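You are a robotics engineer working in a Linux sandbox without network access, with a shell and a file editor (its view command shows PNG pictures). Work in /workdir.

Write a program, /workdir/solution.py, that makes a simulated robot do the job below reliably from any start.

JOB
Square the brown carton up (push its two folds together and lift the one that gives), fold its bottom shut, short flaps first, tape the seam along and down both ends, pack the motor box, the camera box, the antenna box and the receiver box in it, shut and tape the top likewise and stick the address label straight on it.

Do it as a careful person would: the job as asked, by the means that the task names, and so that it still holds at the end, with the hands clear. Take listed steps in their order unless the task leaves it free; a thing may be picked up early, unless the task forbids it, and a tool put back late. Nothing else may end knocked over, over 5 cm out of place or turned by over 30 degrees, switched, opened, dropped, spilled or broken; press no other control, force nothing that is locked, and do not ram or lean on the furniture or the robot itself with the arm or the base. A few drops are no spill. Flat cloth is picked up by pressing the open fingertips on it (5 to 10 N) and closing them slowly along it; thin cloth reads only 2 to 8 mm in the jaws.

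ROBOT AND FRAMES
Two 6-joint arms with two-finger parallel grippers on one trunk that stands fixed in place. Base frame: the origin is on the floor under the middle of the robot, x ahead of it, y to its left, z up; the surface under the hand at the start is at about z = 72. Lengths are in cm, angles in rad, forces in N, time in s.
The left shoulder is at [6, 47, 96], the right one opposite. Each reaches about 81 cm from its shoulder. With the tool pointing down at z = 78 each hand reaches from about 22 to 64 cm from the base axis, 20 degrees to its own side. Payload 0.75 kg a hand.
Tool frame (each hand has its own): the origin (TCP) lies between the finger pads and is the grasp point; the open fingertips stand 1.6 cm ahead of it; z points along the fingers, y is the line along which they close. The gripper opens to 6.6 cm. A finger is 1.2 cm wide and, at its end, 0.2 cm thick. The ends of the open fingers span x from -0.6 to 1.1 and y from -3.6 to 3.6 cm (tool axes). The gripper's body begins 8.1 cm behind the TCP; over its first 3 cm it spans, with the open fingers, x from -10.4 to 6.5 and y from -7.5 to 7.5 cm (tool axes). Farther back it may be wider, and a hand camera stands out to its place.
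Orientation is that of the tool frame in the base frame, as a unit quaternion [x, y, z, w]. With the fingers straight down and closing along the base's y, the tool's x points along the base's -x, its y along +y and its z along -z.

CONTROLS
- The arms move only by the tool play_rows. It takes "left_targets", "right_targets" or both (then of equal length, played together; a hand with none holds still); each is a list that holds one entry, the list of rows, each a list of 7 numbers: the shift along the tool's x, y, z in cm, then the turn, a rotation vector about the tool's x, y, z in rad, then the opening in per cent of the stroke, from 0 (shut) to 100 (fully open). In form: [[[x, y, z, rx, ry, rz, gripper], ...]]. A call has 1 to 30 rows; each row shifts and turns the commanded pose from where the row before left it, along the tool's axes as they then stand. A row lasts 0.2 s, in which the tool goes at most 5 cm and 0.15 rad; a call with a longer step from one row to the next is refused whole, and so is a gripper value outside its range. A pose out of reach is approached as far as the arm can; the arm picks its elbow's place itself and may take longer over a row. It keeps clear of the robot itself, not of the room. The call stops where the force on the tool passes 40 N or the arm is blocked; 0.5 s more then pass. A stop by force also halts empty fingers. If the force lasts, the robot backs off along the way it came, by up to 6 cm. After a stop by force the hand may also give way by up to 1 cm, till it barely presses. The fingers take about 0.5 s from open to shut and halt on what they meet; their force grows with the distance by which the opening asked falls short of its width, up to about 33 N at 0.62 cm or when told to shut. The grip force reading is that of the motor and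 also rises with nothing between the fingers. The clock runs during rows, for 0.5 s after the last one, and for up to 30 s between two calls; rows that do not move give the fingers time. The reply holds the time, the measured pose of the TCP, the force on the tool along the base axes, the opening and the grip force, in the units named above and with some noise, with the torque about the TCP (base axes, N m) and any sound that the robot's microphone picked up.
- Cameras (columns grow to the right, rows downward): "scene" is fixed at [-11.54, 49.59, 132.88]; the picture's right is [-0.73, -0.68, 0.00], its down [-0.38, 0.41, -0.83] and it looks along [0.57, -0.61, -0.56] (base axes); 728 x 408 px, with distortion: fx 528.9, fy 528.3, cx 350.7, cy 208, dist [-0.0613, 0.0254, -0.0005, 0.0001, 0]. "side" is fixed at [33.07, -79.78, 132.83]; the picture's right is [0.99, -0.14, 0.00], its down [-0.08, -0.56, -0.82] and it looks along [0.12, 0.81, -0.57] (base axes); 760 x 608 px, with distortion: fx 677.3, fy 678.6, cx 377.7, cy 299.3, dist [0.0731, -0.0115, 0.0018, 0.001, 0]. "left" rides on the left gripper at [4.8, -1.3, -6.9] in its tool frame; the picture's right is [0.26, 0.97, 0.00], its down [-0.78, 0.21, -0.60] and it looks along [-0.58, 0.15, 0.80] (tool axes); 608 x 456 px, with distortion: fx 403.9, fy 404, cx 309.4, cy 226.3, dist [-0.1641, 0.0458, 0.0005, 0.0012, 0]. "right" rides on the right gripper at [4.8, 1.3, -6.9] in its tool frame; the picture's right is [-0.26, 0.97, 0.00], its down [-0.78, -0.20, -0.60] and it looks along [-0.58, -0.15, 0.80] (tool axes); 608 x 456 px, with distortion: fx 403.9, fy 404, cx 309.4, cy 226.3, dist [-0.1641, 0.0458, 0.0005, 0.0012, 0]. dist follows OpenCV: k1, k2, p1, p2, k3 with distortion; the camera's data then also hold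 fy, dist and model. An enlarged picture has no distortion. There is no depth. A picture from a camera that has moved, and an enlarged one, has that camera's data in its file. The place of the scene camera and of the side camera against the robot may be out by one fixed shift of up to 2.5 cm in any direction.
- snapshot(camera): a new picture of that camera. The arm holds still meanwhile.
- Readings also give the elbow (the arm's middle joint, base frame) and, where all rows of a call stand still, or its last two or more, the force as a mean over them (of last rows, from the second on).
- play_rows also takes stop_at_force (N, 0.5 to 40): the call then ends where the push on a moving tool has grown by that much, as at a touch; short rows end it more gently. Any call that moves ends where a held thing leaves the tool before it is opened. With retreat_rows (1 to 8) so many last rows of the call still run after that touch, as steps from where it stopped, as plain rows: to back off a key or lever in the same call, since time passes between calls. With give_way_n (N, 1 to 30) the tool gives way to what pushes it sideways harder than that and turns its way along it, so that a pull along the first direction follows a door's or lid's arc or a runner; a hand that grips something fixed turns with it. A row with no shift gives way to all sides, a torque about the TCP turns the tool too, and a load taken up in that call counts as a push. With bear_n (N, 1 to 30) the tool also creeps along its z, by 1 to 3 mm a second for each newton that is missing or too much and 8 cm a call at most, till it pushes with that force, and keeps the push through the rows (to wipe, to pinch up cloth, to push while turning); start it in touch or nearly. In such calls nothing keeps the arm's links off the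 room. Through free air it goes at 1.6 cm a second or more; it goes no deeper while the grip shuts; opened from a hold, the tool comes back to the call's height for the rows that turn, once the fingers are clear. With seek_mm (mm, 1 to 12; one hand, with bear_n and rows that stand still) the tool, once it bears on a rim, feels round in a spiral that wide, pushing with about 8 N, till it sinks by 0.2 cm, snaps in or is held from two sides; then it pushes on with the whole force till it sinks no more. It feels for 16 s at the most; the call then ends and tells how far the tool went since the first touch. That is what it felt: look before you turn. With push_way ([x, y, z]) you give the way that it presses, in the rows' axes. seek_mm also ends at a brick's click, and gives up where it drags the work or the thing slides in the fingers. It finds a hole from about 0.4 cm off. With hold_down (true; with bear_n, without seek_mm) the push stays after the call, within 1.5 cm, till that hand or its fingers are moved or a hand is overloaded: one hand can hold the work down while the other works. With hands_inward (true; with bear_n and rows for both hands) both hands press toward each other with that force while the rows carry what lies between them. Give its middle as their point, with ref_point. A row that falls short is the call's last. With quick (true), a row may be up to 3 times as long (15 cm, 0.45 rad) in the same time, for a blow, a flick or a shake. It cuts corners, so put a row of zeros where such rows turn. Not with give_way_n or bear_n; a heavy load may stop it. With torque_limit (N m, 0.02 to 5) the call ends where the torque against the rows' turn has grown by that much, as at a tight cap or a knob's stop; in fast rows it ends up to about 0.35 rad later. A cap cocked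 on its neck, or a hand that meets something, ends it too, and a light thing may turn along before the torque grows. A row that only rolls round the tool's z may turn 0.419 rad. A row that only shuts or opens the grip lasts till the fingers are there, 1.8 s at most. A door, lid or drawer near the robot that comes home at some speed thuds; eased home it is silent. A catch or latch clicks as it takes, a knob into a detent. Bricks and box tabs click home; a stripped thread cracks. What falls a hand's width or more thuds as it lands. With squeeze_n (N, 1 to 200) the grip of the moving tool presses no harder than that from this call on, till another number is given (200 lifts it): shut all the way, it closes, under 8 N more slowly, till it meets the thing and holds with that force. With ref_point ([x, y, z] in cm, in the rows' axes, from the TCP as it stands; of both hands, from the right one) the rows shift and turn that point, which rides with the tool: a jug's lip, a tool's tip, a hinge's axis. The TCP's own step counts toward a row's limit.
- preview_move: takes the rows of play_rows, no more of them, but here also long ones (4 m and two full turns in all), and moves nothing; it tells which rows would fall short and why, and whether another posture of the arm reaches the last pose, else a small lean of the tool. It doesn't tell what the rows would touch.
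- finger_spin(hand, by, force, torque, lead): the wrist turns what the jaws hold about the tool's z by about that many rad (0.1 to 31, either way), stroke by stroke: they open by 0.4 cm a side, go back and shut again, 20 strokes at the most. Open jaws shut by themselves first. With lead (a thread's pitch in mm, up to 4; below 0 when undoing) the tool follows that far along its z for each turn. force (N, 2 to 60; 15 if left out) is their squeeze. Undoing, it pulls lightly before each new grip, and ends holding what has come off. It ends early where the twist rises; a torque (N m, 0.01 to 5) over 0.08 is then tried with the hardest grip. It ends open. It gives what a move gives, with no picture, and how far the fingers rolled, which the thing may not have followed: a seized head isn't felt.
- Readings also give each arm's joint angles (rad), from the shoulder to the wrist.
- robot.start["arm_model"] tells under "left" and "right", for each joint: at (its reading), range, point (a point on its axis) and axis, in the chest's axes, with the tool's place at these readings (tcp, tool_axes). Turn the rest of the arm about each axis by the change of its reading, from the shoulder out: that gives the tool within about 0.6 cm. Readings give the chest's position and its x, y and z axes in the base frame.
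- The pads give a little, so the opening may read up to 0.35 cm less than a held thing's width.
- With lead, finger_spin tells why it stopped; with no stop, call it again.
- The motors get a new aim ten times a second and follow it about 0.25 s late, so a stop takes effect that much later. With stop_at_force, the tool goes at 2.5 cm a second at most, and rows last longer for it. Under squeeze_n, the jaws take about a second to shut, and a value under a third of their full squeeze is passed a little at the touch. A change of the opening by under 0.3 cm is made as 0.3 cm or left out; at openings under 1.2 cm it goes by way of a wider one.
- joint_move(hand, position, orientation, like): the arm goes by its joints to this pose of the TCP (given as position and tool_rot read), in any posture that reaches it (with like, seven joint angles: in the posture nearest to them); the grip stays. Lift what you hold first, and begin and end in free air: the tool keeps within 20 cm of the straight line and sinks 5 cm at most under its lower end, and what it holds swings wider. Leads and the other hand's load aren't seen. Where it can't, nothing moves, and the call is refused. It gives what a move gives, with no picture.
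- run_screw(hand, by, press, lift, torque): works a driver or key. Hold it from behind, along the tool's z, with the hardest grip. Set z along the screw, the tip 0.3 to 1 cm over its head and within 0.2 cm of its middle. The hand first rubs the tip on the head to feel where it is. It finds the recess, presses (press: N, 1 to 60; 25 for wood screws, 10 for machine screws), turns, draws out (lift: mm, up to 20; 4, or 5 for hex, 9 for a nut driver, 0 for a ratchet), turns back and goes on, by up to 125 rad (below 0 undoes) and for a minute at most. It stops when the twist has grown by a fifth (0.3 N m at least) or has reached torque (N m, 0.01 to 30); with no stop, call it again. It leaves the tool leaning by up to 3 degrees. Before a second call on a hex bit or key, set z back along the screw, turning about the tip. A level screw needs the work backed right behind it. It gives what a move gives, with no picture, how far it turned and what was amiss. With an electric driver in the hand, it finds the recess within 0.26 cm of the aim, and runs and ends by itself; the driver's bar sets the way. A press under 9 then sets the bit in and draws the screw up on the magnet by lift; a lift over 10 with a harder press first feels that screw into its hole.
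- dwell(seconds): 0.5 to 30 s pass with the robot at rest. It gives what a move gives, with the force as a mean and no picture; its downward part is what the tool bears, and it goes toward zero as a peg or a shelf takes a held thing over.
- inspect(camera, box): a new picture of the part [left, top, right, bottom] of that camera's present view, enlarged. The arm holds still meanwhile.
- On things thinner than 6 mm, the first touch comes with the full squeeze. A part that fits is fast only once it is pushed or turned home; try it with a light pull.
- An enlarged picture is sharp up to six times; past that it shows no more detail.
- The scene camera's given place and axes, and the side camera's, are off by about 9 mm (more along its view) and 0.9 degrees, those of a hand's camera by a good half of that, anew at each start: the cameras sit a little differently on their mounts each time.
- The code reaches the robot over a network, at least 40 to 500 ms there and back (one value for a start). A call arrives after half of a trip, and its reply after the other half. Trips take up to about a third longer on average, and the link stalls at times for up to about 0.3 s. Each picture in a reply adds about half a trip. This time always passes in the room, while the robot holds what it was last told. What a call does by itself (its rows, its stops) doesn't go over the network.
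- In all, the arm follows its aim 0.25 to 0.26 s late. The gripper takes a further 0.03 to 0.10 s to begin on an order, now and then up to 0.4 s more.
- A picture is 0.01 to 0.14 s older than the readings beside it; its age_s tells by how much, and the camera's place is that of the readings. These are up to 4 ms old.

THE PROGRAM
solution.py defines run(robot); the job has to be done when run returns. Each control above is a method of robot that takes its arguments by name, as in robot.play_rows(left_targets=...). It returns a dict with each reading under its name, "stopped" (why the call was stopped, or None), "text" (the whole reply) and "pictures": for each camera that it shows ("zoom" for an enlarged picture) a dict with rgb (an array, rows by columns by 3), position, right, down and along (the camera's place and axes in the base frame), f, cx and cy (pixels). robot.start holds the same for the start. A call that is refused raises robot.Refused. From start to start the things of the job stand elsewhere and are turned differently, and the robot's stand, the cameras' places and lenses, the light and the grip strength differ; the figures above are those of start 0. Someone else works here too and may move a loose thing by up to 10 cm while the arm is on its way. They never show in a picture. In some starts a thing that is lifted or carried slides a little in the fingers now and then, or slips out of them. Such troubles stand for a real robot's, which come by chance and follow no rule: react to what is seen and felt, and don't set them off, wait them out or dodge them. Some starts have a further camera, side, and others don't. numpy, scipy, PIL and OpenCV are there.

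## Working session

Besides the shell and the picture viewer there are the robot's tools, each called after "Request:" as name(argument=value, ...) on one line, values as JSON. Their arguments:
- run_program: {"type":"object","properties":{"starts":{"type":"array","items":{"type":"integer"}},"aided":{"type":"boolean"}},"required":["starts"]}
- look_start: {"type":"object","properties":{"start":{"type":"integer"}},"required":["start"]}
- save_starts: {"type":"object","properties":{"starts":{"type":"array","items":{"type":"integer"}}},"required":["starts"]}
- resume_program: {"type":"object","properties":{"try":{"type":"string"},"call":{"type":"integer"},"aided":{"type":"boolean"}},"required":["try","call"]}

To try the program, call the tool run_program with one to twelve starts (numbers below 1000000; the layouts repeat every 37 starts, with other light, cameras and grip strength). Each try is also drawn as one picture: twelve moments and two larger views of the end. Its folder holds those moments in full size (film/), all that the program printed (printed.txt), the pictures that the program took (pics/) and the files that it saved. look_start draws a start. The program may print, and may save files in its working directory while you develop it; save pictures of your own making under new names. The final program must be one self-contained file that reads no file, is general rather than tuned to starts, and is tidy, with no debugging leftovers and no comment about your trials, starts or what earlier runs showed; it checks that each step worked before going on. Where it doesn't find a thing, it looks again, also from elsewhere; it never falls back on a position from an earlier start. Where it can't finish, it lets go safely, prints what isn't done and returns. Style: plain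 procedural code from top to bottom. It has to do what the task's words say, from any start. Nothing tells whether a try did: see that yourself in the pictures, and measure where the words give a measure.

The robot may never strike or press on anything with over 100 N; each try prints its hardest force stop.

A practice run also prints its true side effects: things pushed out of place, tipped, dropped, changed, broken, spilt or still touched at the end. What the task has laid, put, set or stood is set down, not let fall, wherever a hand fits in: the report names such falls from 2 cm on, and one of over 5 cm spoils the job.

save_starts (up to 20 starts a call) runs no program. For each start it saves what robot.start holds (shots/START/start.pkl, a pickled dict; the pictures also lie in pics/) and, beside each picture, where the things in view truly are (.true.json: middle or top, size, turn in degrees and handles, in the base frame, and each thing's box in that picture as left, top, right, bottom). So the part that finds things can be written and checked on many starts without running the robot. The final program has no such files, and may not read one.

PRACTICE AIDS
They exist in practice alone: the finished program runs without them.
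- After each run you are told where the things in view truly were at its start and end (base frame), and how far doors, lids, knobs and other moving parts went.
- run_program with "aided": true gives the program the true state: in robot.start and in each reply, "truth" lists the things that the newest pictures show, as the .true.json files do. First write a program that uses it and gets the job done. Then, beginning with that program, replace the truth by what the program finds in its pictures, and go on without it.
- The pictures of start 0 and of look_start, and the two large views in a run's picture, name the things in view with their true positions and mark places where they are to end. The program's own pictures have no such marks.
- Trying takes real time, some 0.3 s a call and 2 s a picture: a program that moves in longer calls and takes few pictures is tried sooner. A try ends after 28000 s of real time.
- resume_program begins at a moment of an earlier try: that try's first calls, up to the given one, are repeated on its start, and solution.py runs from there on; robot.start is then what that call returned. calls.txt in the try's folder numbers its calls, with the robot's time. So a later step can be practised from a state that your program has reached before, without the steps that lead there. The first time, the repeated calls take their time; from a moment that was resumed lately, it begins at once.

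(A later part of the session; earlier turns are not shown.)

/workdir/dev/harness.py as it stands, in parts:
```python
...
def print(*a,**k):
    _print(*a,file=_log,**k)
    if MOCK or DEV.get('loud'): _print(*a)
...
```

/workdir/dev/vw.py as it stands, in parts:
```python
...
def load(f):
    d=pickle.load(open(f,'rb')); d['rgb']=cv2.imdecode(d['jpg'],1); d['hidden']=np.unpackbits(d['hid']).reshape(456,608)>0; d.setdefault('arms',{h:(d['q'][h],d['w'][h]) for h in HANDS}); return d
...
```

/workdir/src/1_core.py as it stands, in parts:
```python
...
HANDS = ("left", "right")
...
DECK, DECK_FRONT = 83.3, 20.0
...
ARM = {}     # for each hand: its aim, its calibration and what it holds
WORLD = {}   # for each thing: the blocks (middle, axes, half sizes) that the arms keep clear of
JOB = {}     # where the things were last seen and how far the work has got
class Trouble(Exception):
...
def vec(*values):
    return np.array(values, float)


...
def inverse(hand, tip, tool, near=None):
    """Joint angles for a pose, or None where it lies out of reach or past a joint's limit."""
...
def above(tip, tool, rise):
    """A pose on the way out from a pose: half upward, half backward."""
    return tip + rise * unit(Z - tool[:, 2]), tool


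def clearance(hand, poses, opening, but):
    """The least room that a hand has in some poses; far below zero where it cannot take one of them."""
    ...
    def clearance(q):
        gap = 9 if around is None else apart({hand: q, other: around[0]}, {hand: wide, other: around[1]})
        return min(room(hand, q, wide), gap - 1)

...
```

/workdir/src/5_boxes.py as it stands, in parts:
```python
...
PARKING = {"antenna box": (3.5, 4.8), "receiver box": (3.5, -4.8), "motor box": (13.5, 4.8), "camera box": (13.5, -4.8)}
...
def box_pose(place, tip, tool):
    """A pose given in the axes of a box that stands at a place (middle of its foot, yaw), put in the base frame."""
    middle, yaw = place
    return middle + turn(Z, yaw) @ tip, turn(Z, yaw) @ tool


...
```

```bash
cd /workdir; W=190 dev/lg 124_start10 "turn_over1" | head -40; echo; W=190 dev/lg 124_start24 "turn_over1" | head -50
```

```text
CHECKPOINT turn_over1 call 355 t=661.6 real=650
666.0 carton x 37.6 y -10.2 yaw -93.8 err [ 0. -0.5 0.1] yaw -1.8 q=0.87
span 22.388760054963424
span 22.514984619834564
carton [38.8, -9.9, 72.2] 91.0 0 Bt=-0.7 Ft~2 Lt=1 Rt=0.3
CHECKPOINT pack_box1 call 367 t=693.4 real=677
697.8 carton x 35.6 y -10.6 yaw -89.7 N0 R24 F0 L18 err [ 4.4 -0.7 5. ] yaw -0.7 q=0.94
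-72 l err=[ 0.3 -2. -0.5] r err=[ 0.9 0.9 -0.3] carton [38.8, -9.9, 72.2] 91.0 0 Bt=-0.7 Ft~2 Lt=1 Rt=0.3
-72 l err=[ 0.1 -2.2 -0.7] r err=[ 1.1 1. -0.6] carton [38.8, -9.9, 72.2] 91.0 0 Bt=-0.7 Ft~2 Lt=1 Rt=0.3
-72 l err=[-0.2 -1.8 -0.8] r err=[ 1. 0.6 -0.9] carton [38.8, -9.9, 72.2] 91.0 0 Bt=-0.7 Ft~2 Lt=1 Rt=0.3
-72 l err=[-0.4 -0.9 -0.8] r err=[ 0.7 0.3 -1.1] carton [38.8, -9.9, 72.2] 91.0 0 Bt=-0.7 Ft~2 Lt=1 Rt=0.3
723.6 carton x 33.6 y -9.9 yaw -90.1 N14 R24 F-16 L24 err [2.4 0. 5. ] yaw -1.1 q=0.89
tw eased plan 90.0 true-plan 26.0 hands-aim -1.1 span -0.2 mid err [ 0.3 -0.1 0.5] mid [ 37.3 -10.1 80.7] true [52.8 -1.3 72.2]
746.5 carton x 42.0 y -7.8 yaw -63.8 N14 R30 F-16 L24 err [3. 0.3 5. ] yaw 0.2 q=0.88
tw eased plan 90.0 true-plan 3.0 hands-aim -0.8 span 0.4 mid err [ 0.3 -0.2 -0.1] mid [ 37.3 -10.2 80.1] true [49.5 -8.2 72.4]
769.8 carton x 37.2 y -8.6 yaw -87.9 N8 R24 F-10 L24 err [3.1 0.1 5. ] yaw -1.9 q=0.91
775.7 motor box err [0.5 0.1] yaw -0.8 q=0.66 
779.7 motor box err [ 0.5 -0. ] yaw 0.4 q=0.72 
790.7 STOP stopped in row 1 (right hand): the force on the tool passed its limit at 40 N (the readings are from after the stop); the commanded pose is now the measured one
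TROUBLE 790.7 call 427 pack_box:1789 > settle:2242 > settle:511 > play:2220 > play:376 stopped in row 1 (right hand): the force on the tool passed its limit at 40 N (the readings are from af
pack box: stopped in row 1 (right hand): the force on the tool passed its limit at 40 N (the readings are from after the stop); the commanded pose is now the measured one
807.6 carton x 37.8 y -8.2 yaw -88.7 N8 R24 F-4 L24 err [ 3.3 -0. 5. ] yaw -2.7 q=0.95
tw eased plan 90.0 true-plan 31.0 hands-aim -0.7 span -0.4 mid err [ 0. -0.3 -0.1] mid [ 37. -10.3 80.1] true [52.8 -0.2 72.2]
829.4 carton x 43.2 y -6.3 yaw -60.5 N8 R24 F-4 L24 err [3.7 1.6 5. ] yaw -1.5 q=0.90
TROUBLE 829.4 call 452 pack_box:1768 > centre_carton:1486 > twist_carton:1467 > reach:492 > travel:2237 > travel:455 a pose is out of reach
pack box: a pose is out of reach
841.9 carton x 42.9 y -6.9 yaw -59.5 N8 R30 F-4 L24 err [3.3 1.1 5. ] yaw -0.5 q=0.95
TROUBLE 841.9 call 460 pack_box:1768 > centre_carton:1486 > twist_carton:1467 > reach:492 > travel:2237 > travel:455 a pose is out of reach
pack box: a pose is out of reach
851.1 carton x 42.9 y -7.1 yaw -59.4 N8 R30 F-4 L24 err [3.2 0.9 5. ] yaw -0.4 q=0.95
TROUBLE 851.1 call 467 pack_box:1768 > centre_carton:1486 > twist_carton:1467 > reach:492 > travel:2237 > travel:455 a pose is out of reach
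pack box: a pose is out of reach
carton [46.2, -4.1, 72.2] 121.0 0 Bt=1.5 Ft~1.3 Lt=1.4 Rt=1.5
Stopped, because a pose is out of reach. Not done: packing the boxes, shutting the top, taping the top, sticking the label on.
CHECKPOINT end call 471 t=858.4 real=815

CHECKPOINT turn_over1 call 398 t=781.5 real=723
786.2 carton x 37.5 y -10.8 yaw -91.4 err [0.5 0.2 0.1] yaw 0.6 q=0.86
span 22.733511762658363
span 22.898405815907804
carton [38.1, -11.0, 72.2] 89.0 0 Bt=-0.9 Ft~1.8 Lt=1 Rt=1.1
CHECKPOINT pack_box1 call 410 t=815.0 real=751
819.4 carton x 34.9 y -10.5 yaw -89.9 N0 R24 F0 L30 err [4.5 0.5 5. ] yaw 1.1 q=0.95
tw eased plan 90.0 true-plan 0.0 hands-aim 1.7 span 1.0 mid err [ 0.2 -0.4 0.2] mid [ 37.2 -11.4 80.5] true [ 47.6 -11.9 72.5]
845.7 carton x 36.4 y -11.8 yaw -91.1 N0 R30 F0 L30 err [4.2 0.1 5. ] yaw -1.1 q=0.93
-72 l err=[ 0.2 -2.1 -0.9] r err=[ 0.9 0.8 -0.1] carton [39.9, -12.0, 72.2] 90.0 0 Bt=1.5 Ft~1.8 Lt=1 Rt=1.3
-72 l err=[ 0.1 -2.3 -1.2] r err=[ 1.2 0.7 -0.4] carton [39.9, -12.0, 72.2] 90.0 0 Bt=1.5 Ft~1.8 Lt=1 Rt=1.3
-72 l err=[-0. -1.8 -0.9] r err=[ 1. 0.4 -0.7] carton [39.9, -12.0, 72.2] 90.0 0 Bt=1.5 Ft~1.8 Lt=1 Rt=1.3
-72 l err=[-0.4 -1. -1.3] r err=[ 0.7 0.1 -1. ] carton [39.9, -12.0, 72.2] 90.0 0 Bt=1.5 Ft=1.2 Lt~1 Rt=1.3
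877.4 carton x 37.0 y -12.0 yaw -90.3 N-4 R30 F8 L30 err [ 4.7 -0.1 5. ] yaw -0.3 q=0.95
882.6 motor box err [-0.1 0. ] yaw 0.4 q=0.77 
886.7 motor box err [-0. -0.3] yaw 0.5 q=0.77 
900.0 STOP stopped in row 1 (right hand): the force on the tool passed its limit at 40 N (the readings are from after the stop); the commanded pose is now the measured one
TROUBLE 900.0 call 456 pack_box:1789 > settle:2242 > settle:511 > play:2220 > play:376 stopped in row 1 (right hand): the force on the tool passed its limit at 40 N (the readings are from af
pack box: stopped in row 1 (right hand): the force on the tool passed its limit at 40 N (the readings are from after the stop); the commanded pose is now the measured one
917.9 carton x 37.3 y -11.3 yaw -90.0 N-4 R24 F8 L30 err [4.8 0.4 5. ] yaw 0.0 q=0.96
-72 l err=[ 0.2 -2.2 -1. ] r err=[1. 1.3 0.7] carton [40.2, -11.7, 72.2] 90.0 0 Bt=1.6 Ft~1.2 Lt=1 Rt=1.3
-72 l err=[ 0.1 -2.3 -1.2] r err=[1.3 1.3 0.2] carton [40.2, -11.7, 72.2] 90.0 0 Bt=1.6 Ft~1.2 Lt=1 Rt=1.3
-72 l err=[-0.3 -1.8 -1.3] r err=[ 1.1 1.1 -0.1] carton [40.2, -11.7, 72.2] 90.0 0 Bt=1.6 Ft~1.2 Lt=1 Rt=1.3
-72 l err=[-0.4 -1.3 -1.4] r err=[ 1. 0.7 -0.5] carton [40.2, -11.7, 72.2] 90.0 0 Bt=1.6 Ft=1.2 Lt~1 Rt=1.3
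949.4 carton x 36.6 y -11.4 yaw -90.0 N2 R24 F2 L30 err [4.1 0.3 5. ] yaw -0.0 q=0.95
954.4 motor box err [-0.1 0. ] yaw -0.4 q=0.75 
958.1 find_box motor box NOT FOUND q=0.07
TROUBLE 958.1 call 491 pack_box:1783 > take_box:1095 the motor box is no longer where it was
pack box: the motor box is no longer where it was
968.6 carton x 36.6 y -11.3 yaw -89.7 N2 R24 F2 L30 err [4. 0.4 5. ] yaw 0.3 q=0.96
-72 l err=[ 0.3 -2.1 -1.2] r err=[0.7 0.9 0.1] carton [39.8, -11.7, 72.2] 90.0 0 Bt=1.6 Ft~1.2 Lt=1 Rt=1.3
-72 l err=[ 0.1 -2.4 -1.5] r err=[ 1. 1.2 -0.2] carton [39.8, -11.7, 72.2] 90.0 0 Bt=1.6 Ft~1.2 Lt=1 Rt=1.3
-72 l err=[-0.2 -1.9 -1.5] r err=[ 0.9 0.7 -0.5] carton [39.8, -11.7, 72.2] 90.0 0 Bt=1.6 Ft~1.2 Lt=1 Rt=1.3
-72 l err=[-0.3 -1.1 -1.5] r err=[ 0.6 0.2 -0.8] carton [39.8, -11.7, 72.2] 90.0 0 Bt=1.6 Ft=1.1 Lt~1 Rt=1.3
997.8 carton x 36.6 y -11.4 yaw -89.7 N-4 R24 F2 L30 err [4.5 0.3 5. ] yaw 0.3 q=0.92
1002.6 motor box err [-0.1 0.1] yaw -0.8 q=0.75 
1006.4 find_box motor box NOT FOUND q=0.08
TROUBLE 1006.4 call 518 pack_box:1783 > take_box:1095 the motor box is no longer where it was
pack box: the motor box is no longer where it was
1017.1 carton x 36.7 y -11.3 yaw -90.0 N-4 R24 F2 L30 err [4.6 0.4 5. ] yaw 0.0 q=0.94
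-72 l err=[ 0.5 -2.2 -0.1] r err=[0.9 0.8 0. ] carton [39.8, -11.7, 72.2] 90.0 0 Bt=1.6 Ft~1.1 Lt=1 Rt=1.3
-72 l err=[ 0.3 -2.5 -0.4] r err=[ 1.1 0.6 -0.4] carton [39.8, -11.7, 72.2] 90.0 0 Bt=1.6 Ft~1.1 Lt=1 Rt=1.3
-72 l err=[-0.1 -1.9 -0.6] r err=[ 1.1 0.5 -0.7] carton [39.8, -11.7, 72.2] 90.0 0 Bt=1.6 Ft~1.1 Lt=1 Rt=1.3
-72 l err=[-0.1 -1.3 -0.3] r err=[ 0.9 0.1 -1.1] carton [39.8, -11.7, 72.2] 90.0 0 Bt=1.6 Ft=1.1 Lt~1 Rt=1.3
1049.1 carton x 36.6 y -11.4 yaw -90.0 N-4 R24 F2 L30 err [4.5 0.3 5. ] yaw 0.0 q=0.92
1054.3 motor box err [-0.1 0.1] yaw -0.9 q=0.75 
1058.4 motor box err [-0. -0.3] yaw 0.1 q=0.76 
1071.8 STOP stopped in row 1 (right hand): the force on the tool passed its limit at 40 N (the readings are from after the stop); the commanded pose is now the measured one
TROUBLE 1071.8 call 556 pack_box:1789 > settle:2242 > settle:511 > play:2220 > play:376 stopped in row 1 (right hand): the force on the tool passed its limit at 40 N (the readings are from a
pack box: stopped in row 1 (right hand): the force on the tool passed its limit at 40 N (the readings are from after the stop); the commanded pose is now the measured one
```

View /workdir/runs/124_start24/film.png

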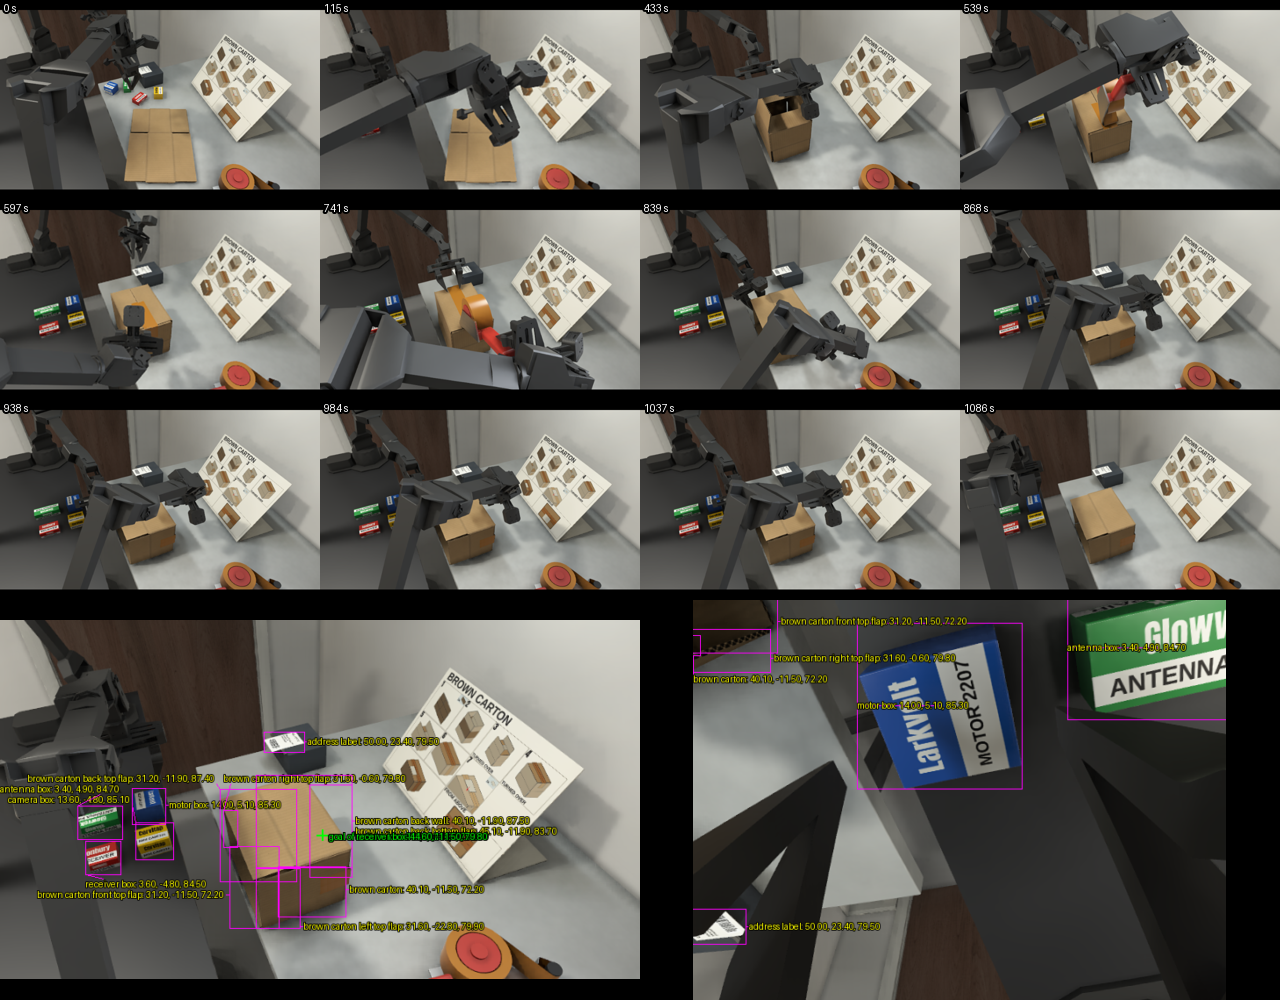

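```bash
cd /workdir; W=170 dev/lg 124_start20 "open_up1" | head -22; echo; W=170 dev/lg 124_start21 "open_up1" | head -30; echo; W=150 dev/lg 124_start27 "open_up1" "fold_flaps1" | head -50
```

```text
CHECKPOINT open_up1 call 92 t=208.6 real=263
213.2 flat carton err [0.1 0.6] yaw 0.1 q=0.96 
229.2 flat carton err [-0.1 0.5] yaw 1.6 q=0.96 
carton [40.5, -12.3, 72.2] -92.0 0 Bb~0 Fb=0 Lb=0.4 Rb=-0
CHECKPOINT stand_up1 call 121 t=268.1 real=305
273.3 carton x 40.4 y -11.8 yaw -91.6 S28 err [-0.1 0.4 -0.1] yaw 0.4 q=0.96
315.1 carton x 40.6 y -26.9 yaw -84.5 S77 err [ 0.1 0.3 -0. ] yaw 0.5 q=0.96
341.0 carton x 40.3 y -26.9 yaw -84.7 S94 err [-0. 0.3 -0. ] yaw 0.3 q=0.95
352.5 STOP stopped in row 1 (right hand): the force on the tool passed its limit at 43 N (the readings are from after the stop); the commanded pose is now the measured on
TROUBLE 352.5 call 151 stand_up:1420 > roll_carton:1389 > settle:2242 > settle:511 > play:2220 > play:376 stopped in row 1 (right hand): the force on the tool passed its 
stand up: stopped in row 1 (right hand): the force on the tool passed its limit at 43 N (the readings are from after the stop); the commanded pose is now the measured one
366.2 carton x 40.4 y -26.5 yaw -84.6 err [ 0.1 0.7 -0. ] yaw 0.4 q=0.95
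366.2 carton x 39.0 y -34.1 yaw -85.2 err [ 6.4 -6.3 12.5] yaw -0.2 q=0.82
372.3 carton x 40.3 y -26.7 yaw -84.3 S93 err [-0. 0.5 -0. ] yaw 0.7 q=0.96
383.4 STOP stopped in row 1 (right hand): the force on the tool passed its limit at 42 N (the readings are from after the stop); the commanded pose is now the measured on
TROUBLE 383.4 call 166 stand_up:1420 > roll_carton:1389 > settle:2242 > settle:511 > play:2220 > play:376 stopped in row 1 (right hand): the force on the tool passed its 
stand up: stopped in row 1 (right hand): the force on the tool passed its limit at 42 N (the readings are from after the stop); the commanded pose is now the measured one
397.2 carton x 40.3 y -26.5 yaw -84.5 err [ 0. 0.7 -0. ] yaw 0.5 q=0.95
397.2 carton x 39.1 y -34.2 yaw -84.8 err [ 6.4 -6.3 12.5] yaw 0.2 q=0.83
403.3 carton x 40.3 y -26.6 yaw -84.6 S92 err [-0. 0.6 -0. ] yaw 0.4 q=0.96
414.1 STOP stopped in row 1 (right hand): the force on the tool passed its limit at 42 N (the readings are from after the stop); the commanded pose is now the measured on
TROUBLE 414.1 call 181 stand_up:1420 > roll_carton:1389 > settle:2242 > settle:511 > play:2220 > play:376 stopped in row 1 (right hand): the force on the tool passed its 

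CHECKPOINT open_up1 call 85 t=149.7 real=243
154.5 flat carton err [0.1 0.5] yaw 0.8 q=0.98 
carton [39.3, -18.8, 72.2] -91.0 0 Bb~0 Fb=0 Lb=0 Rb=-0
CHECKPOINT stand_up1 call 101 t=180.8 real=269
185.4 carton x 39.3 y -18.7 yaw -90.7 S28 err [-0. -0. -0.1] yaw 0.3 q=0.96
219.8 carton NOT FOUND x 37.2 y -32.4 yaw -86.1 S78 err [-0. -0.7 -0. ] yaw 0.9 q=0.99
225.4 carton x 37.2 y -32.2 yaw -87.1 S79 err [-0. -0.5 -0. ] yaw -0.1 q=0.96
250.9 carton x 37.6 y -34.4 yaw -86.4 S93 err [ 0.1 0. -0. ] yaw 0.6 q=0.96
TROUBLE 258.2 call 133 stand_up:1420 > roll_carton:1388 > move:413 a straight move leaves the arm's reach
stand up: a straight move leaves the arm's reach
269.4 carton x 37.1 y -35.1 yaw 2.9 q=0.92
269.4 carton NOT FOUND x 39.0 y -10.0 yaw -90.0 q=0.69
274.9 carton x 34.2 y -35.0 yaw 15.2 S77 err [-3.2 -0.5 -0. ] yaw -77.8 q=0.87
288.3 STOP stopped in row 18 (right hand): the force on the tool passed its limit at 40 N (the readings are from after the stop); the commanded pose is now the measured o
TROUBLE 288.3 call 147 stand_up:1417 > square_up:1353 > overfold_carton:1336 > move:414 > play:2220 > play:376 stopped in row 18 (right hand): the force on the tool passe
stand up: stopped in row 18 (right hand): the force on the tool passed its limit at 40 N (the readings are from after the stop); the commanded pose is now the measured on
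297.1 carton NOT FOUND x 31.1 y -45.3 yaw -1.0 q=0.89
297.1 carton NOT FOUND x 39.0 y -10.0 yaw -90.0 q=0.73
302.3 carton NOT FOUND x 29.4 y -43.2 yaw -88.2 err [-0.7 -0.5 -0. ] yaw 2.8 q=0.96
302.3 carton NOT FOUND x 30.1 y -39.5 yaw 0.8 err [ 0.1 -4.5 12.5] yaw -88.2 q=0.90
307.3 carton NOT FOUND x 29.4 y -43.2 yaw -88.2 err [-0.7 -0.5 -0. ] yaw 2.8 q=0.96
307.3 carton NOT FOUND x 29.4 y -39.7 yaw 1.7 err [-0.5 -4.7 12.5] yaw -87.3 q=0.91
311.5 carton NOT FOUND x 29.6 y -43.4 yaw -86.0 err [-0.5 -0.7 -0. ] yaw 5.0 q=0.96
311.5 carton NOT FOUND x 31.6 y -43.6 yaw -120.7 err [-5.1 3. 12.5] yaw -29.7 q=0.89
TROUBLE 311.5 call 159 stand_up:1414 > locate:986 the carton is not to be seen
stand up: the carton is not to be seen
322.2 carton NOT FOUND x 30.2 y -43.5 yaw -90.9 q=0.88
322.2 carton NOT FOUND x 39.0 y -10.0 yaw -90.0 q=0.45
328.6 carton NOT FOUND x 31.8 y -44.5 yaw 2.5 err [ 1.7 -1.8 -0. ] yaw -86.5 q=0.94
328.6 carton NOT FOUND x 31.4 y -39.6 yaw 1.4 err [ 1.5 -4.5 12.5] yaw -87.6 q=0.87

CHECKPOINT open_up1 call 86 t=154.8 real=236
161.0 flat carton err [0.7 0.2] yaw 0.5 q=0.97 
174.8 flat carton err [0.6 0.2] yaw 0.8 q=0.98 
189.2 find_flat_carton flat carton NOT FOUND q=0.98
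194.2 flat carton err [0.5 0.3] yaw 1.2 q=0.97 
208.3 flat carton err [0.5 0.4] yaw 0.7 q=0.97 
220.3 find_flat_carton flat carton NOT FOUND q=0.98
225.4 flat carton err [0.6 0.2] yaw 1.2 q=0.97 
238.7 flat carton err [0.7 0.3] yaw 0.8 q=0.97 
TROUBLE 247.5 call 134 open_up:1342 > place_flat_carton:1265 the flat carton does not slide to where there is room
open up: the flat carton does not slide to where there is room
259.5 flat carton err [0.5 0.2] yaw -0.0 q=0.98 
271.8 flat carton err [0.5 0.3] yaw 0.3 q=0.97 
283.7 find_flat_carton flat carton NOT FOUND q=0.98
288.8 flat carton err [0.5 0.3] yaw 0.6 q=0.98 
302.1 flat carton err [0.6 0.4] yaw 0.4 q=0.97 
314.1 find_flat_carton flat carton NOT FOUND q=0.97
319.2 flat carton err [0.5 0.2] yaw 0.2 q=0.97 
332.1 find_flat_carton flat carton NOT FOUND q=0.97
337.1 flat carton err [0.5 0.2] yaw 0.5 q=0.97 
TROUBLE 348.7 call 187 open_up:1342 > place_flat_carton:1265 the flat carton does not slide to where there is room
open up: the flat carton does not slide to where there is room
361.1 flat carton err [0.5 0.3] yaw 0.5 q=0.97 
375.9 flat carton err [0.8 0.3] yaw 0.9 q=0.97 
388.5 find_flat_carton flat carton NOT FOUND q=0.97
393.4 flat carton err [0.6 0.2] yaw 0.9 q=0.98 
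406.3 flat carton err [0.7 0.3] yaw 0.1 q=0.97 
418.7 find_flat_carton flat carton NOT FOUND q=0.98
423.6 flat carton err [0.6 0.3] yaw 0.8 q=0.95 
436.6 flat carton err [0.8 0.1] yaw 0.7 q=0.97 
TROUBLE 445.5 call 238 open_up:1342 > place_flat_carton:1265 the flat carton does not slide to where there is room
open up: the flat carton does not slide to where there is room
457.5 flat carton err [0.7 0.3] yaw 0.2 q=0.97 
470.1 flat carton err [0.6 0.3] yaw 0.2 q=0.97 
482.5 flat carton err [0.8 0.3] yaw -0.0 q=0.97 
495.8 flat carton err [0.7 0.1] yaw -0.5 q=0.98 
carton [37.4, -17.1, 72.2] -88.0 0 Bb~0 Fb=0.3 Lb=0 Rb=-0
CHECKPOINT stand_up1 call 294 t=538.8 real=506
543.3 carton x 38.1 y -17.1 yaw -88.2 S25 q=0.99
578.2 carton x 37.5 y -17.0 yaw -88.0 S89 err [ 0.6 0.2 -0. ] yaw -0.0 q=0.97
span 22.790537333913797
span 22.749485375807136
605.0 carton NOT FOUND x 37.0 y -10.0 yaw -90.0 err [8.6 0.2 2.9] yaw -1.0 q=0.70
605.0 carton x 36.7 y -10.1 yaw -88.4 err [ 0.6 -0.1 0.1] yaw 0.6 q=0.96
carton [28.4, -10.2, 84.6] -89.0 90 Bb=0 Fb=0.3 Lb=0 Rb=-0
```

```bash
cd /workdir; cat dev/ld.py dev/bench.py dev/vw.py dev/mock.py | cut -c1-260
```

```text
"load the sources as one namespace: from ld import *"
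import glob,pickle,json,sys,time
for _f in sorted(glob.glob('/workdir/src/[0-9]*.py')): exec(compile(open(_f).read(),_f,'exec'),globals())
np.set_printoptions(precision=2,suppress=True,linewidth=200)
def things(s):
    T={}
    for f in sorted(glob.glob(f'/workdir/shots/{s}/pics/*.true.json')):
        for t in json.load(open(f))['things']: T[t['name']]=t
    return T
class Still:
    def __init__(s,r): s.start=r
    def snapshot(s,camera): return s.start
def plates(c):
    out=[]
    for f in carton_faces(c):
        a,b=f[1]-f[0],f[3]-f[0]; ax=np.column_stack([unit(a),unit(b),unit(np.cross(a,b))]); out.append(block(f.mean(0),ax,(norm(a),norm(b),0.36)))
    return out
PN=['Nw','Nf','Nu','Rw','Rf','Ru','Fw','Ff','Fu','Lw','Lf','Lu']; BN=['f-','f+','rail','lens','D405','wrist','arm','load']
def touch(hand,tip,tool,opening,c,skip=1.5):
    ARM.setdefault(hand,dict(load=None)); q=inverse(hand,tip,tool)
    if q is None: return 'None'
    best=[]
    for n,part in zip(BN,body(hand,q,opening)):
        if n[0]=='f': part=part[(tip-part)@tool[:,2]>skip]
        best+=[(distance(part,p).min(),n,m) for p,m in zip(plates(c),PN)]
    f=min(b for b in best if b[1][0]=='f'); r=min(b for b in best if b[1][0]!='f')
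    return 'e%.2f q6 %.1f %s/%s %.1f %s/%s %.1f'%(ease(hand,q),q[5],f[1],f[2],f[0],r[1],r[2],r[0])
def report(tag,stage,c,skip=1.5):
    qs={h:inverse(h,*stage[h][:2]) for h in stage}
    t=[touch(h,*stage[h][:2],stage[h][2] or 0,c,skip) for h in stage]
    print(tag,' | '.join(t),'| apart %.1f'%apart(qs,{h:stage[h][2] or 0 for h in HANDS}) if len(qs)==2 and all(q is not None for q in qs.values()) else '')
def CART(x=39.5,y=-10,yaw=-90,**k): return {**dict(x=x,y=y,yaw=yaw,lying=False,shear=90,**UNFOLDED),**k}
from ld import *
def world(s):
    T=things(s); WORLD.clear(); JOB.clear(); WORLD["table"] = [block((0, 0, TABLE - 20), np.eye(3), (400, 400, 40))]; WORLD["deck"] = [block((DECK_FRONT - 25, 0, DECK - 10), np.eye(3), (50, 130, 20))]
    for h in HANDS: ARM[h]=dict(load=None,q=REST,opening=OPEN,push=NONE,holds=None,point=NONE)
    t=T['address label']; x,y=t['centre'][:2]; yaw=t['yaw']+90
    WORLD['label']=placed(x,y,LABEL_HEIGHT,yaw,[((0,0,0),(9,6,0.05))]); WORLD['feeder']=placed(x,y,LABEL_HEIGHT,yaw,[((3.8, 0, -3.75), (12, 11.8, 7.5))]); JOB['label']=vec(x,y,LABEL_HEIGHT),yaw
    if 'red tape gun' in T: t=T['red tape gun']; WORLD['gun']=gun_parts(vec(*t['centre']),turn(Z,t['yaw']))
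    return T
if __name__=='__main__':
    B={}
    for s in range(37): world(s); choose_bench(); B.setdefault(tuple(JOB['bench'][:2].astype(int).tolist()),[]).append(s)
    print(B)
from ld import *
import os
def load(f):
    d=pickle.load(open(f,'rb')); d['rgb']=cv2.imdecode(d['jpg'],1); d['hidden']=np.unpackbits(d['hid']).reshape(456,608)>0; d.setdefault('arms',{h:(d['q'][h],d['w'][h]) for h in HANDS}); return d
def start_of(run): return int(run.rstrip('/').split('start')[-1])
def surveyed(run,redo=False):
    run='/workdir/runs/'+run; V=[load(f) for f in sorted(glob.glob(run+'/view_*.pkl'))][:16]
    c=pickle.load(open(run+'/ck_survey.pkl','rb')); ARM.update(c['ARM']); LINK['reply']=c['reply']; WORLD.clear()
    if redo or not os.path.exists(run+'/cal.pkl'):
        P=calibrate(V); pickle.dump((P,{h:(ARM[h]['offset'],ARM[h]['mount'],ARM[h]['white']) for h in HANDS}),open(run+'/cal.pkl','wb'))
    P,cal=pickle.load(open(run+'/cal.pkl','rb'))
    for h in HANDS: ARM[h]['offset'],ARM[h]['mount'],ARM[h]['white']=cal[h]
    for v in V: place(v,*cal[v['hand']][:2]); hide_arms(v,14)
    T=dict(c['T']); T.update({k:v for k,v in things(start_of(run)%37).items() if k not in T})
    return V,P,T
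def tblock(t): return block(t['centre'],turn(Z,t['yaw']),t['size'])
def outline(im,v,pts,col=(0,255,0)):
    if ((pts-v['eye'])@v['axes'][:,2]).min()<1: return
    cv2.polylines(im,[cv2.convexHull(np.round(project(v,pts)*8).astype(np.int32))],True,col,1,cv2.LINE_AA,3)
def sheet(ims,n,w=480,f='/workdir/v/a.jpg'):
    ims=[cv2.resize(i,(w,int(w*ims[0].shape[0]/ims[0].shape[1])),interpolation=cv2.INTER_AREA) for i in ims]; ims+=[ims[0]*0]*(-len(ims)%n)
    cv2.imwrite(f,np.vstack([np.hstack(ims[i:i+n]) for i in range(0,len(ims),n)])[...,::-1],[cv2.IMWRITE_JPEG_QUALITY,90])
RUNS=[os.path.basename(os.path.dirname(f)) for f in sorted(glob.glob('/workdir/runs/*/ck_survey.pkl'))]
#!/usr/bin/env python3
"kinematic dry run of solution.py: mock.py START [ck.pkl]"
import sys,os,runpy,pickle,json,glob,copy,numpy as np
from scipy.spatial.transform import Rotation as Rot
sys.path.insert(0,'/workdir/dev'); import lib1 as L
s=sys.argv[1]; os.makedirs('/tmp/mock',exist_ok=True); os.chdir('/tmp/mock')
class Refused(Exception): pass
class Robot:
    Refused=Refused
    def __init__(s_):
        s_.start=pickle.load(open(f'/workdir/shots/{s}/start.pkl','rb'))
        s_.r={k:v for k,v in s_.start.items() if k not in('pictures','truth')}; s_.r['pictures']={}; s_.r['text']=''; s_.n=0
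        if len(sys.argv)>2: s_.r=pickle.load(open('/workdir/runs/'+sys.argv[2],'rb'))['reply']; s_.r.pop('truth',0); s_.start={**s_.start,**s_.r,'pictures':s_.start['pictures']}
        s_.P={h:L.read_pose(h,s_.r) for h in L.HANDS}
    def play_rows(s_,**kw):
        r=s_.r=copy.deepcopy(s_.r); s_.n+=1; r['stopped']=None
        for h in L.HANDS:
            rows=kw.get(h+'_targets')
            if not rows: continue
            p,R=s_.P[h]; q=L.joints(h,r); assert len(rows[0])<=30
            for x in rows[0]:
                x=np.array(x); assert np.linalg.norm(x[:3])<=5 and np.linalg.norm(x[3:6])<=0.15,x
                p=p+R@x[:3]; R=R@Rot.from_rotvec(x[3:6]).as_matrix(); q2=L.ik(h,p,R,q)
                if q2 is None: print('MOCK: out of reach',h,p); continue
                if np.abs(q2-q).max()>0.45: print('MOCK: joint jump',h,q,q2)
                q=q2
            s_.P[h]=(p,R); r[h+'_position']=list(p); r[h+'_tool_rot']=list(Rot.from_matrix(R).as_quat()); r[h+'_joint angles']=list(np.insert(q,2,0)); r[h+'_width']=x[6]*.066
            n=len(rows[0])
        r['time_s']=round(r['time_s']+0.2*n+0.7,1); return r
    def snapshot(s_,camera): return dict(text='',stopped=None,pictures={camera:s_.start['pictures'].get(camera)})
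    def dwell(s_,seconds): return s_.r
R=Robot(); runpy.run_path('/workdir/solution.py')['run'](R); print('MOCK OK',R.n,'calls',R.r['time_s'],'s')
```

```bash
cd /workdir; for f in runs/11[0-9]_*/log.txt runs/124_*/log.txt; do echo -n "$(basename $(dirname $f)): "; grep -E " carton +x .* S[0-9]+" $f | awk '{printf "(%s %s %s %s) ", $4,$6,$8,$9}' | cut -c1-150; echo; done | grep "(" 
```

```text
110_start4: (39.7 -7.2 -88.7 S28) (34.9 -22.3 -87.2 S70) (34.9 -21.9 -85.7 S84) (34.8 -21.5 -85.9 S87) (34.6 -21.2 -85.6 S88) 
110_start6: (40.3 -7.8 -89.6 S28) (40.4 -9.8 -89.0 S82) (40.3 -9.8 -89.5 S86) (40.2 -9.8 -88.8 S88) 
110_start7: (38.0 -13.4 -86.6 S24) (37.7 -3.2 -88.1 S32) (38.1 -3.8 -91.8 S81) (37.9 -4.2 -91.7 S88) 
110_start8: (40.2 -11.3 -89.8 S25) (40.2 -1.4 -89.9 S31) (40.4 -1.7 -91.0 S81) (40.2 -1.9 -92.0 S86) (40.1 -1.7 -91.0 S88) 
110_start9: (37.9 -7.4 -89.3 S24) (39.0 -12.7 -85.1 S155) 
113_start9: (37.9 -7.4 -89.6 S24) (38.1 -7.2 -91.4 S87) (38.1 -7.2 -90.9 S91) 
114_start4: (39.6 -7.0 -89.0 S28) (40.1 -10.1 -87.0 S90) 
117_start1: (40.6 -7.2 -91.2 S26) (41.0 -8.7 -90.8 S90) 
117_start2: (39.0 -12.3 -94.0 S25) (39.2 -14.7 -93.9 S91) 
117_start3: (39.0 -10.5 -98.2 S26) (39.3 -10.5 -98.4 S90) 
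117_start5: (40.2 -13.0 -93.0 S27) (38.7 -28.3 -87.9 S77) (38.8 -28.2 -88.2 S93) 
117_start7: (37.8 -15.3 -89.4 S25) (37.9 -14.8 -89.8 S89) 
117_start9: (38.2 -6.9 -90.0 S24) (38.5 -7.1 -91.6 S91) 
118_start7: (38.0 -15.2 -90.1 S23) (38.0 -14.9 -91.1 S89) 
119_start7: (37.9 -15.2 -89.7 S25) (37.9 -14.7 -90.2 S89) 
124_start10: (37.6 -14.0 -90.4 S25) (37.6 -13.3 -90.9 S89) 
124_start17: (39.8 -6.7 -98.6 S24) (40.0 -6.5 -99.8 S90) 
124_start20: (40.4 -11.8 -91.6 S28) (40.6 -26.9 -84.5 S77) (40.3 -26.9 -84.7 S94) (40.3 -26.7 -84.3 S93) (40.3 -26.6 -84.6 S92) (40.2 -26.6 -84.4 S92) 
124_start21: (39.3 -18.7 -90.7 S28) (37.2 -32.2 -87.1 S79) (37.6 -34.4 -86.4 S93) (34.2 -35.0 15.2 S77) 
124_start23: (39.4 -12.9 -97.5 S27) (39.5 -24.9 -88.2 S74) (39.6 -24.4 -87.3 S92) 
124_start24: (37.5 -7.3 -89.3 S22) (37.6 -6.2 -90.4 S89) 
124_start27: (38.1 -17.1 -88.2 S25) (37.5 -17.0 -88.0 S89) 
124_start28: (38.6 -7.1 -89.2 S25) (38.9 -6.8 -89.8 S90) 
```

```bash
cd /workdir; ls runs/124_start20/film runs/124_start21/film; grep -n "" runs/124_start21/calls.txt | sed -n 100,125p | cut -c1-160
```

```text
runs/124_start20/film:
00_0s.png
01_23s.png
02_43s.png
03_91s.png
04_121s.png
05_147s.png
06_186s.png
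07_219s.png
08_281s.png
09_353s.png
10_404s.png
11_453s.png

runs/124_start21/film:
00_0s.png
01_19s.png
02_61s.png
03_81s.png
04_100s.png
05_124s.png
06_159s.png
07_190s.png
08_230s.png
09_275s.png
10_314s.png
11_344s.png
100:100 180.0 s play_rows
101:101 180.8 s play_rows
102:102 185.4 s play_rows
103:103 185.5 s snapshot
104:104 185.6 s snapshot
105:105 190.2 s play_rows
106:106 191.1 s play_rows
107:107 192.2 s play_rows
108:108 193.1 s play_rows
109:109 193.8 s play_rows
110:110 195.0 s play_rows
111:111 201.2 s play_rows
112:112 202.1 s play_rows
113:113 203.9 s play_rows
114:114 210.5 s play_rows
115:115 217.1 s play_rows
116:116 219.8 s play_rows
117:117 219.9 s snapshot
118:118 220.0 s snapshot
119:119 224.7 s play_rows
120:120 225.4 s play_rows
121:121 225.5 s snapshot
122:122 225.6 s snapshot
123:123 230.2 s play_rows
124:124 231.6 s play_rows
125:125 233.8 s play_rows
```

```bash
cd /workdir/dev; cat > t1.py <<'P'
from ld import *
for s in (12,15,31,33):
    c=pickle.load(open(f'/workdir/runs/124_start{s}/ck_end.pkl','rb')); ARM.update(c['ARM']); WORLD.clear(); WORLD.update(c['WORLD']); JOB.update(c['JOB'])
    hand=[h for h in HANDS if ARM[h]['holds']][0]; name,tip,tool,opening=ARM[hand]['holds']
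    print(s,hand,name,'tip',tip,'z',tool[:,2],'y',tool[:,1],opening)
    for yaw in range(0,360,90):
        place=vec(*PARKING[name],DECK),yaw; poses=[above(*box_pose(place,tip,tool),r) for r in (0,6)]
        print('  ',yaw,poses[0][1][:,2],[inverse(hand,*p) is not None for p in poses],'%.1f'%clearance(hand,poses,opening,('deck',)))
P
python3 t1.py; cd ..; W=170 dev/lg 124_start33 park_box4 | head; W=200 dev/lg 124_start23 stick_label1 | head -30; for s in 23 27 28; do grep -B7 "the tape is not to be seen" runs/124_start$s/log.txt | grep -E "contrast" | tr -d '\n' | sed 's/ *contrast//g'; echo; done
```

```text
12 right receiver box tip [-1.16  0.    0.95] z [ 0.74  0.   -0.67] y [0. 1. 0.] 6.6
   0 [ 0.74  0.   -0.67] [False, False] -99.0
   90 [ 0.    0.74 -0.67] [True, True] -99.0
   180 [-0.74  0.   -0.67] [True, True] -0.8
   270 [-0.   -0.74 -0.67] [False, False] -99.0
15 left receiver box tip [2.45 0.   1.54] z [ 0.55  0.36 -0.76] y [-0.31  0.93  0.21] 6.6
   0 [ 0.55  0.36 -0.76] [False, False] -99.0
   90 [-0.36  0.55 -0.76] [False, False] -99.0
   180 [-0.55 -0.36 -0.76] [True, True] 0.4
   270 [ 0.36 -0.55 -0.76] [False, False] -99.0
31 right antenna box tip [-2.46  0.    0.95] z [ 0.74  0.   -0.67] y [0. 1. 0.] 6.199999999999999
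   0 [ 0.74  0.   -0.67] [False, False] -99.0
   90 [ 0.    0.74 -0.67] [True, True] -99.0
   180 [-0.74  0.   -0.67] [True, True] -0.4
   270 [-0.   -0.74 -0.67] [False, False] -99.0
33 left receiver box tip [1.16 0.   0.95] z [-0.74  0.   -0.67] y [ 0. -1.  0.] 6.6
   0 [-0.74  0.   -0.67] [True, True] -0.8
   90 [-0.   -0.74 -0.67] [True, True] -99.0
   180 [ 0.74 -0.   -0.67] [False, False] -99.0
   270 [ 0.    0.74 -0.67] [False, False] -99.0
CHECKPOINT park_box4 call 71 t=133.6 real=223
136.8 receiver box err [ 0.1 -0.7] yaw -0.6 q=0.70 
140.4 receiver box err [ 0. -0.6] yaw 0.1 q=0.73 
TROUBLE 147.7 call 81 park_box:1150 > take_box:1102 > check_hold:1111 the left hand does not hold the receiver box
park box: the left hand does not hold the receiver box
155.6 receiver box err [ 0.2 -0.7] yaw -2.1 q=0.66 
176.6 receiver box err [ 0.2 -0.6] yaw -0.6 q=0.69 
181.5 receiver box err [ 0.1 -0.6] yaw 1.6 q=0.70 
TROUBLE 188.2 call 103 park_box:1151 > put_on_deck:1125 there is no room for the receiver box on the deck
park box: there is no room for the receiver box on the deck
CHECKPOINT stick_label1 call 758 t=1498.0 real=1246
1502.8 carton x 38.5 y -11.0 yaw -96.5 err [ 0.2 -0.3 0. ] yaw -0.5 q=0.88
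1508.5 find_label label NOT FOUND q=0.53
1514.5 find_label label NOT FOUND q=0.65
1520.5 find_label label NOT FOUND q=0.42
1522.3 find_label label NOT FOUND q=0.42
TROUBLE 1522.3 call 770 stick_label:1944 > take_label:1856 > locate:986 the label is not to be seen
stick label: the label is not to be seen
1535.4 carton x 38.5 y -10.7 yaw -96.6 err [ 0.2 -0.1 0. ] yaw -0.6 q=0.87
1541.4 find_label label NOT FOUND q=0.39
1545.1 find_label label NOT FOUND q=0.48
1551.8 find_label label NOT FOUND q=0.52
1558.2 find_label label NOT FOUND q=0.54
TROUBLE 1558.2 call 788 stick_label:1944 > take_label:1856 > locate:986 the label is not to be seen
stick label: the label is not to be seen
1568.6 carton x 38.5 y -10.4 yaw -95.0 err [0.2 0.4 0. ] yaw 1.0 q=0.87
1574.8 find_label label NOT FOUND q=0.50
1580.9 find_label label NOT FOUND q=0.66
1586.0 find_label label NOT FOUND q=0.41
1587.8 find_label label NOT FOUND q=0.41
TROUBLE 1587.8 call 803 stick_label:1944 > take_label:1856 > locate:986 the label is not to be seen
stick label: the label is not to be seen
1599.9 carton x 38.5 y -10.8 yaw -96.5 err [ 0.2 -0.2 0. ] yaw -0.5 q=0.87
1605.9 find_label label NOT FOUND q=0.52
1610.3 find_label label NOT FOUND q=0.50
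1614.9 find_label label NOT FOUND q=0.50
1619.2 find_label label NOT FOUND q=0.59
TROUBLE 1619.2 call 819 stick_label:1944 > take_label:1856 > locate:986 the label is not to be seen
stick label: the label is not to be seen
carton [45.9, -11.5, 77.2] -96.0 90 Bt~90.5 Ft~90.5 Lt~93.3 Rt=92.8
 [0.01 0.  ] [0.56 0.57] [0.01 0.  ] [0.56 0.57] [0.01 0.  ] [0.56 0.57] [0.01 0.  ]
 [0.04 0.03] [0.59 0.6 ] [0.53 0.57] [0.04 0.03] [0.59 0.6 ] [0.53 0.57] [0.04 0.03] [0.04 0.03] [0.59 0.6 ] [0.52 0.56] [0.04 0.03] [0.59 0.6 ] [0.52 0.56] [0.04 0.03]
 [0.01 0.  ] [0.54 0.55] [0.01 0.01] [0.2  0.22] [0.02 0.  ] [0.2  0.22] [0.02 0.  ]
```

```bash
cd /workdir; W=150 dev/lg 124_start28 "tape_half2" "turn_over1" | grep -vE "^tw|carton x" | head -44; cd dev; python3 - <<'P'
from vw import *
last=None
for f in sorted(glob.glob('/workdir/runs/124_start23/view_*.pkl')):
    d=pickle.load(open(f,'rb')); t=d['truth'].get('address label')
    if t and 'address label' in d['fresh'] and t['centre']!=last: last=t['centre']; print(d['n'],d['t'],t['centre'],t['yaw'],t.get('tilt'))
P
grep CHECKPOINT ../runs/124_start23/log.txt | cut -c12-40 | tr '\n' ';'
```

```text
CHECKPOINT tape_half2 call 291 t=597.2 real=566
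732.4 gun err [0.7 0. ] yaw 0.3 q=0.81 (old)
735.4 gun err [0.8 0. ] yaw 0.1 q=0.86 
hung [-2.18 -0.38 0.8 0.94]
down t=767.5 roller uvz [-1.9 -1.6 0.7] swivel -1.1 (-2.2) play -0.4 off model [ 1.7 -0.1 0. ] F [13. 8. 9.] w 2.18 grip 32.7 
edge t=773.7 roller uvz [ 8.7 -1.4 0.7] swivel -1.1 (-2.2) play 1.6 off model [1.7 0.7 0.7] F [9. 3. 8.] w 2.18 grip 32.2 
leant t=778.6 roller uvz [ 9.7 -2.3 0.9] swivel -1.9 (-2.2) play 5.1 off model [1.5 2. 0.7] F [1. 0. 3.] w 2.22 grip 32.8 
over t=781.3 roller uvz [12.9 -1.4 -2.9] swivel -2.8 (-2.2) play -2.3 off model [ 1.2 -0.9 0.4] F [ 1. -2. 1.] w 2.18 grip 32.7 
784.0 heard: rip
w2 t=784.0 roller uvz [12.1 -0.5 -4.6] swivel -2.6 (-2.2) play -6.4 off model [ 1.3 -2.5 0.2] F [ 8. -16. -6.] w 2.29 grip 32.5 
tab t=786.4 roller uvz [12.2 -0.2 -6.6] swivel -2.3 (-2.2) play -6.5 off model [ 1.3 -2.6 0.1] F [ -0. -12. 2.] w 2.29 grip 33.2 
790.7 heard: rip, rip
up t=790.7 roller uvz [12.1 -0.5 -1.1] swivel -2.5 (-2.2) play -6.5 off model [ 1.2 -2.5 0.1] F [ 1. -10. -11.] w 2.29 grip 33.0 
794.2 heard: rip
again t=794.2 roller uvz [12.3 -0.7 -7.2] swivel -2.5 (-2.2) play -6.9 off model [ 1.3 -2.8 0.1] F [ 1. -5. 1.] w 2.29 grip 32.8 
801.3 heard: snap
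off t=801.3 roller uvz [23.3 -1.6 -6.8] swivel -2.3 (-2.2) play -6.3 off model [ 1.3 -2.5 0.2] F [-5. 1. -9.] w 2.26 grip 33.3 
contrast [0.7 0.71]
contrast [0.01 0. ]
contrast [0.54 0.55]
contrast [0.01 0.01]
contrast [0.2 0.22]
contrast [0.02 0. ]
contrast [0.2 0.22]
contrast [0.02 0. ]
TROUBLE 831.7 call 400 tape_half:1757 > locate:986 the tape is not to be seen
tape half: the tape is not to be seen
857.0 gun err [0.7 0. ] yaw 0.3 q=0.81 (old)
860.2 gun err [0.8 0. ] yaw 0.2 q=0.85 
hung [ 1.59 -0.21 0.55 0.94]
down t=890.1 roller uvz [-2.1 -1.6 0.6] swivel 2.0 (1.6) play -0.3 off model [ 1.2 -0.1 0. ] F [11. 9. 10.] w 2.18 grip 32.4 
891.8 heard: rip
896.2 heard: rip, rip
edge t=896.2 roller uvz [ 8.5 -1.3 0.6] swivel 1.7 (1.6) play 1.9 off model [1.3 0.8 0.8] F [9. 4. 7.] w 2.18 grip 32.2 
901.1 heard: rip
leant t=901.1 roller uvz [ 9.7 -2.2 0.8] swivel 1.4 (1.6) play 5.6 off model [1.2 2.2 0.8] F [1. 0. 2.] w 2.26 grip 33.1 
over t=903.8 roller uvz [12.7 -1.4 -2.7] swivel 1.3 (1.6) play -1.7 off model [ 1.1 -0.8 0.5] F [ 0. -2. 0.] w 2.18 grip 32.6 
906.5 heard: snap, rip
w2 t=906.5 roller uvz [12.2 -0.8 -4.7] swivel 1.1 (1.6) play -6.7 off model [ 1.1 -2.7 0.1] F [ 9. -16. -6.] w 2.29 grip 32.5 
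tab t=908.9 roller uvz [12.2 -0.3 -6.8] swivel 0.8 (1.6) play -6.8 off model [ 1. -2.8 0.1] F [ -3. -13. 2.] w 2.29 grip 32.9 
913.2 heard: rip, rip
up t=913.2 roller uvz [12.2 -0.5 -1.1] swivel 1.4 (1.6) play -7.0 off model [ 1.1 -2.8 0.1] F [ 2. -10. -12.] w 2.33 grip 33.3 
916.9 heard: rip
again t=916.9 roller uvz [12. -0.9 -7.3] swivel 1.4 (1.6) play -6.3 off model [ 1.2 -2.5 0.2] F [ 1. -4. 2.] w 2.29 grip 33.3 
2 2.3 [47.6, 21.3, 79.5] -101.0 0
470 951.9 [44.1, 22.0, 76.2] -102.0 67
look_round1 call 0 t=0.0 real;park_box1 call 25 t=33.9 real;park_box2 call 42 t=87.0 real;park_box3 call 57 t=113.7 rea;park_box4 call 84 t=166.5 rea;open_up1 call 102 t=202.1 rea;stand_up1 call 127 t=249.2 re;fold_flaps1 call 188 t=397.0 ;tape_half1 call 237 t=492.8 r;tape_half2 call 289 t=592.1 r;turn_over1 call 455 t=914.2 r;pack_box1 call 468 t=947.4 re;pack_box2 call 508 t=1014.1 r;pack_box3 call 528 t=1049.8 r;pack_box4 call 552 t=1088.6 r;fold_flaps2 call 573 t=1126.7;tape_half3 call 621 t=1226.0 ;tape_half4 call 675 t=1326.7 ;stick_label1 call 758 t=1498.;end call 823 t=1625.8 real=13;
```

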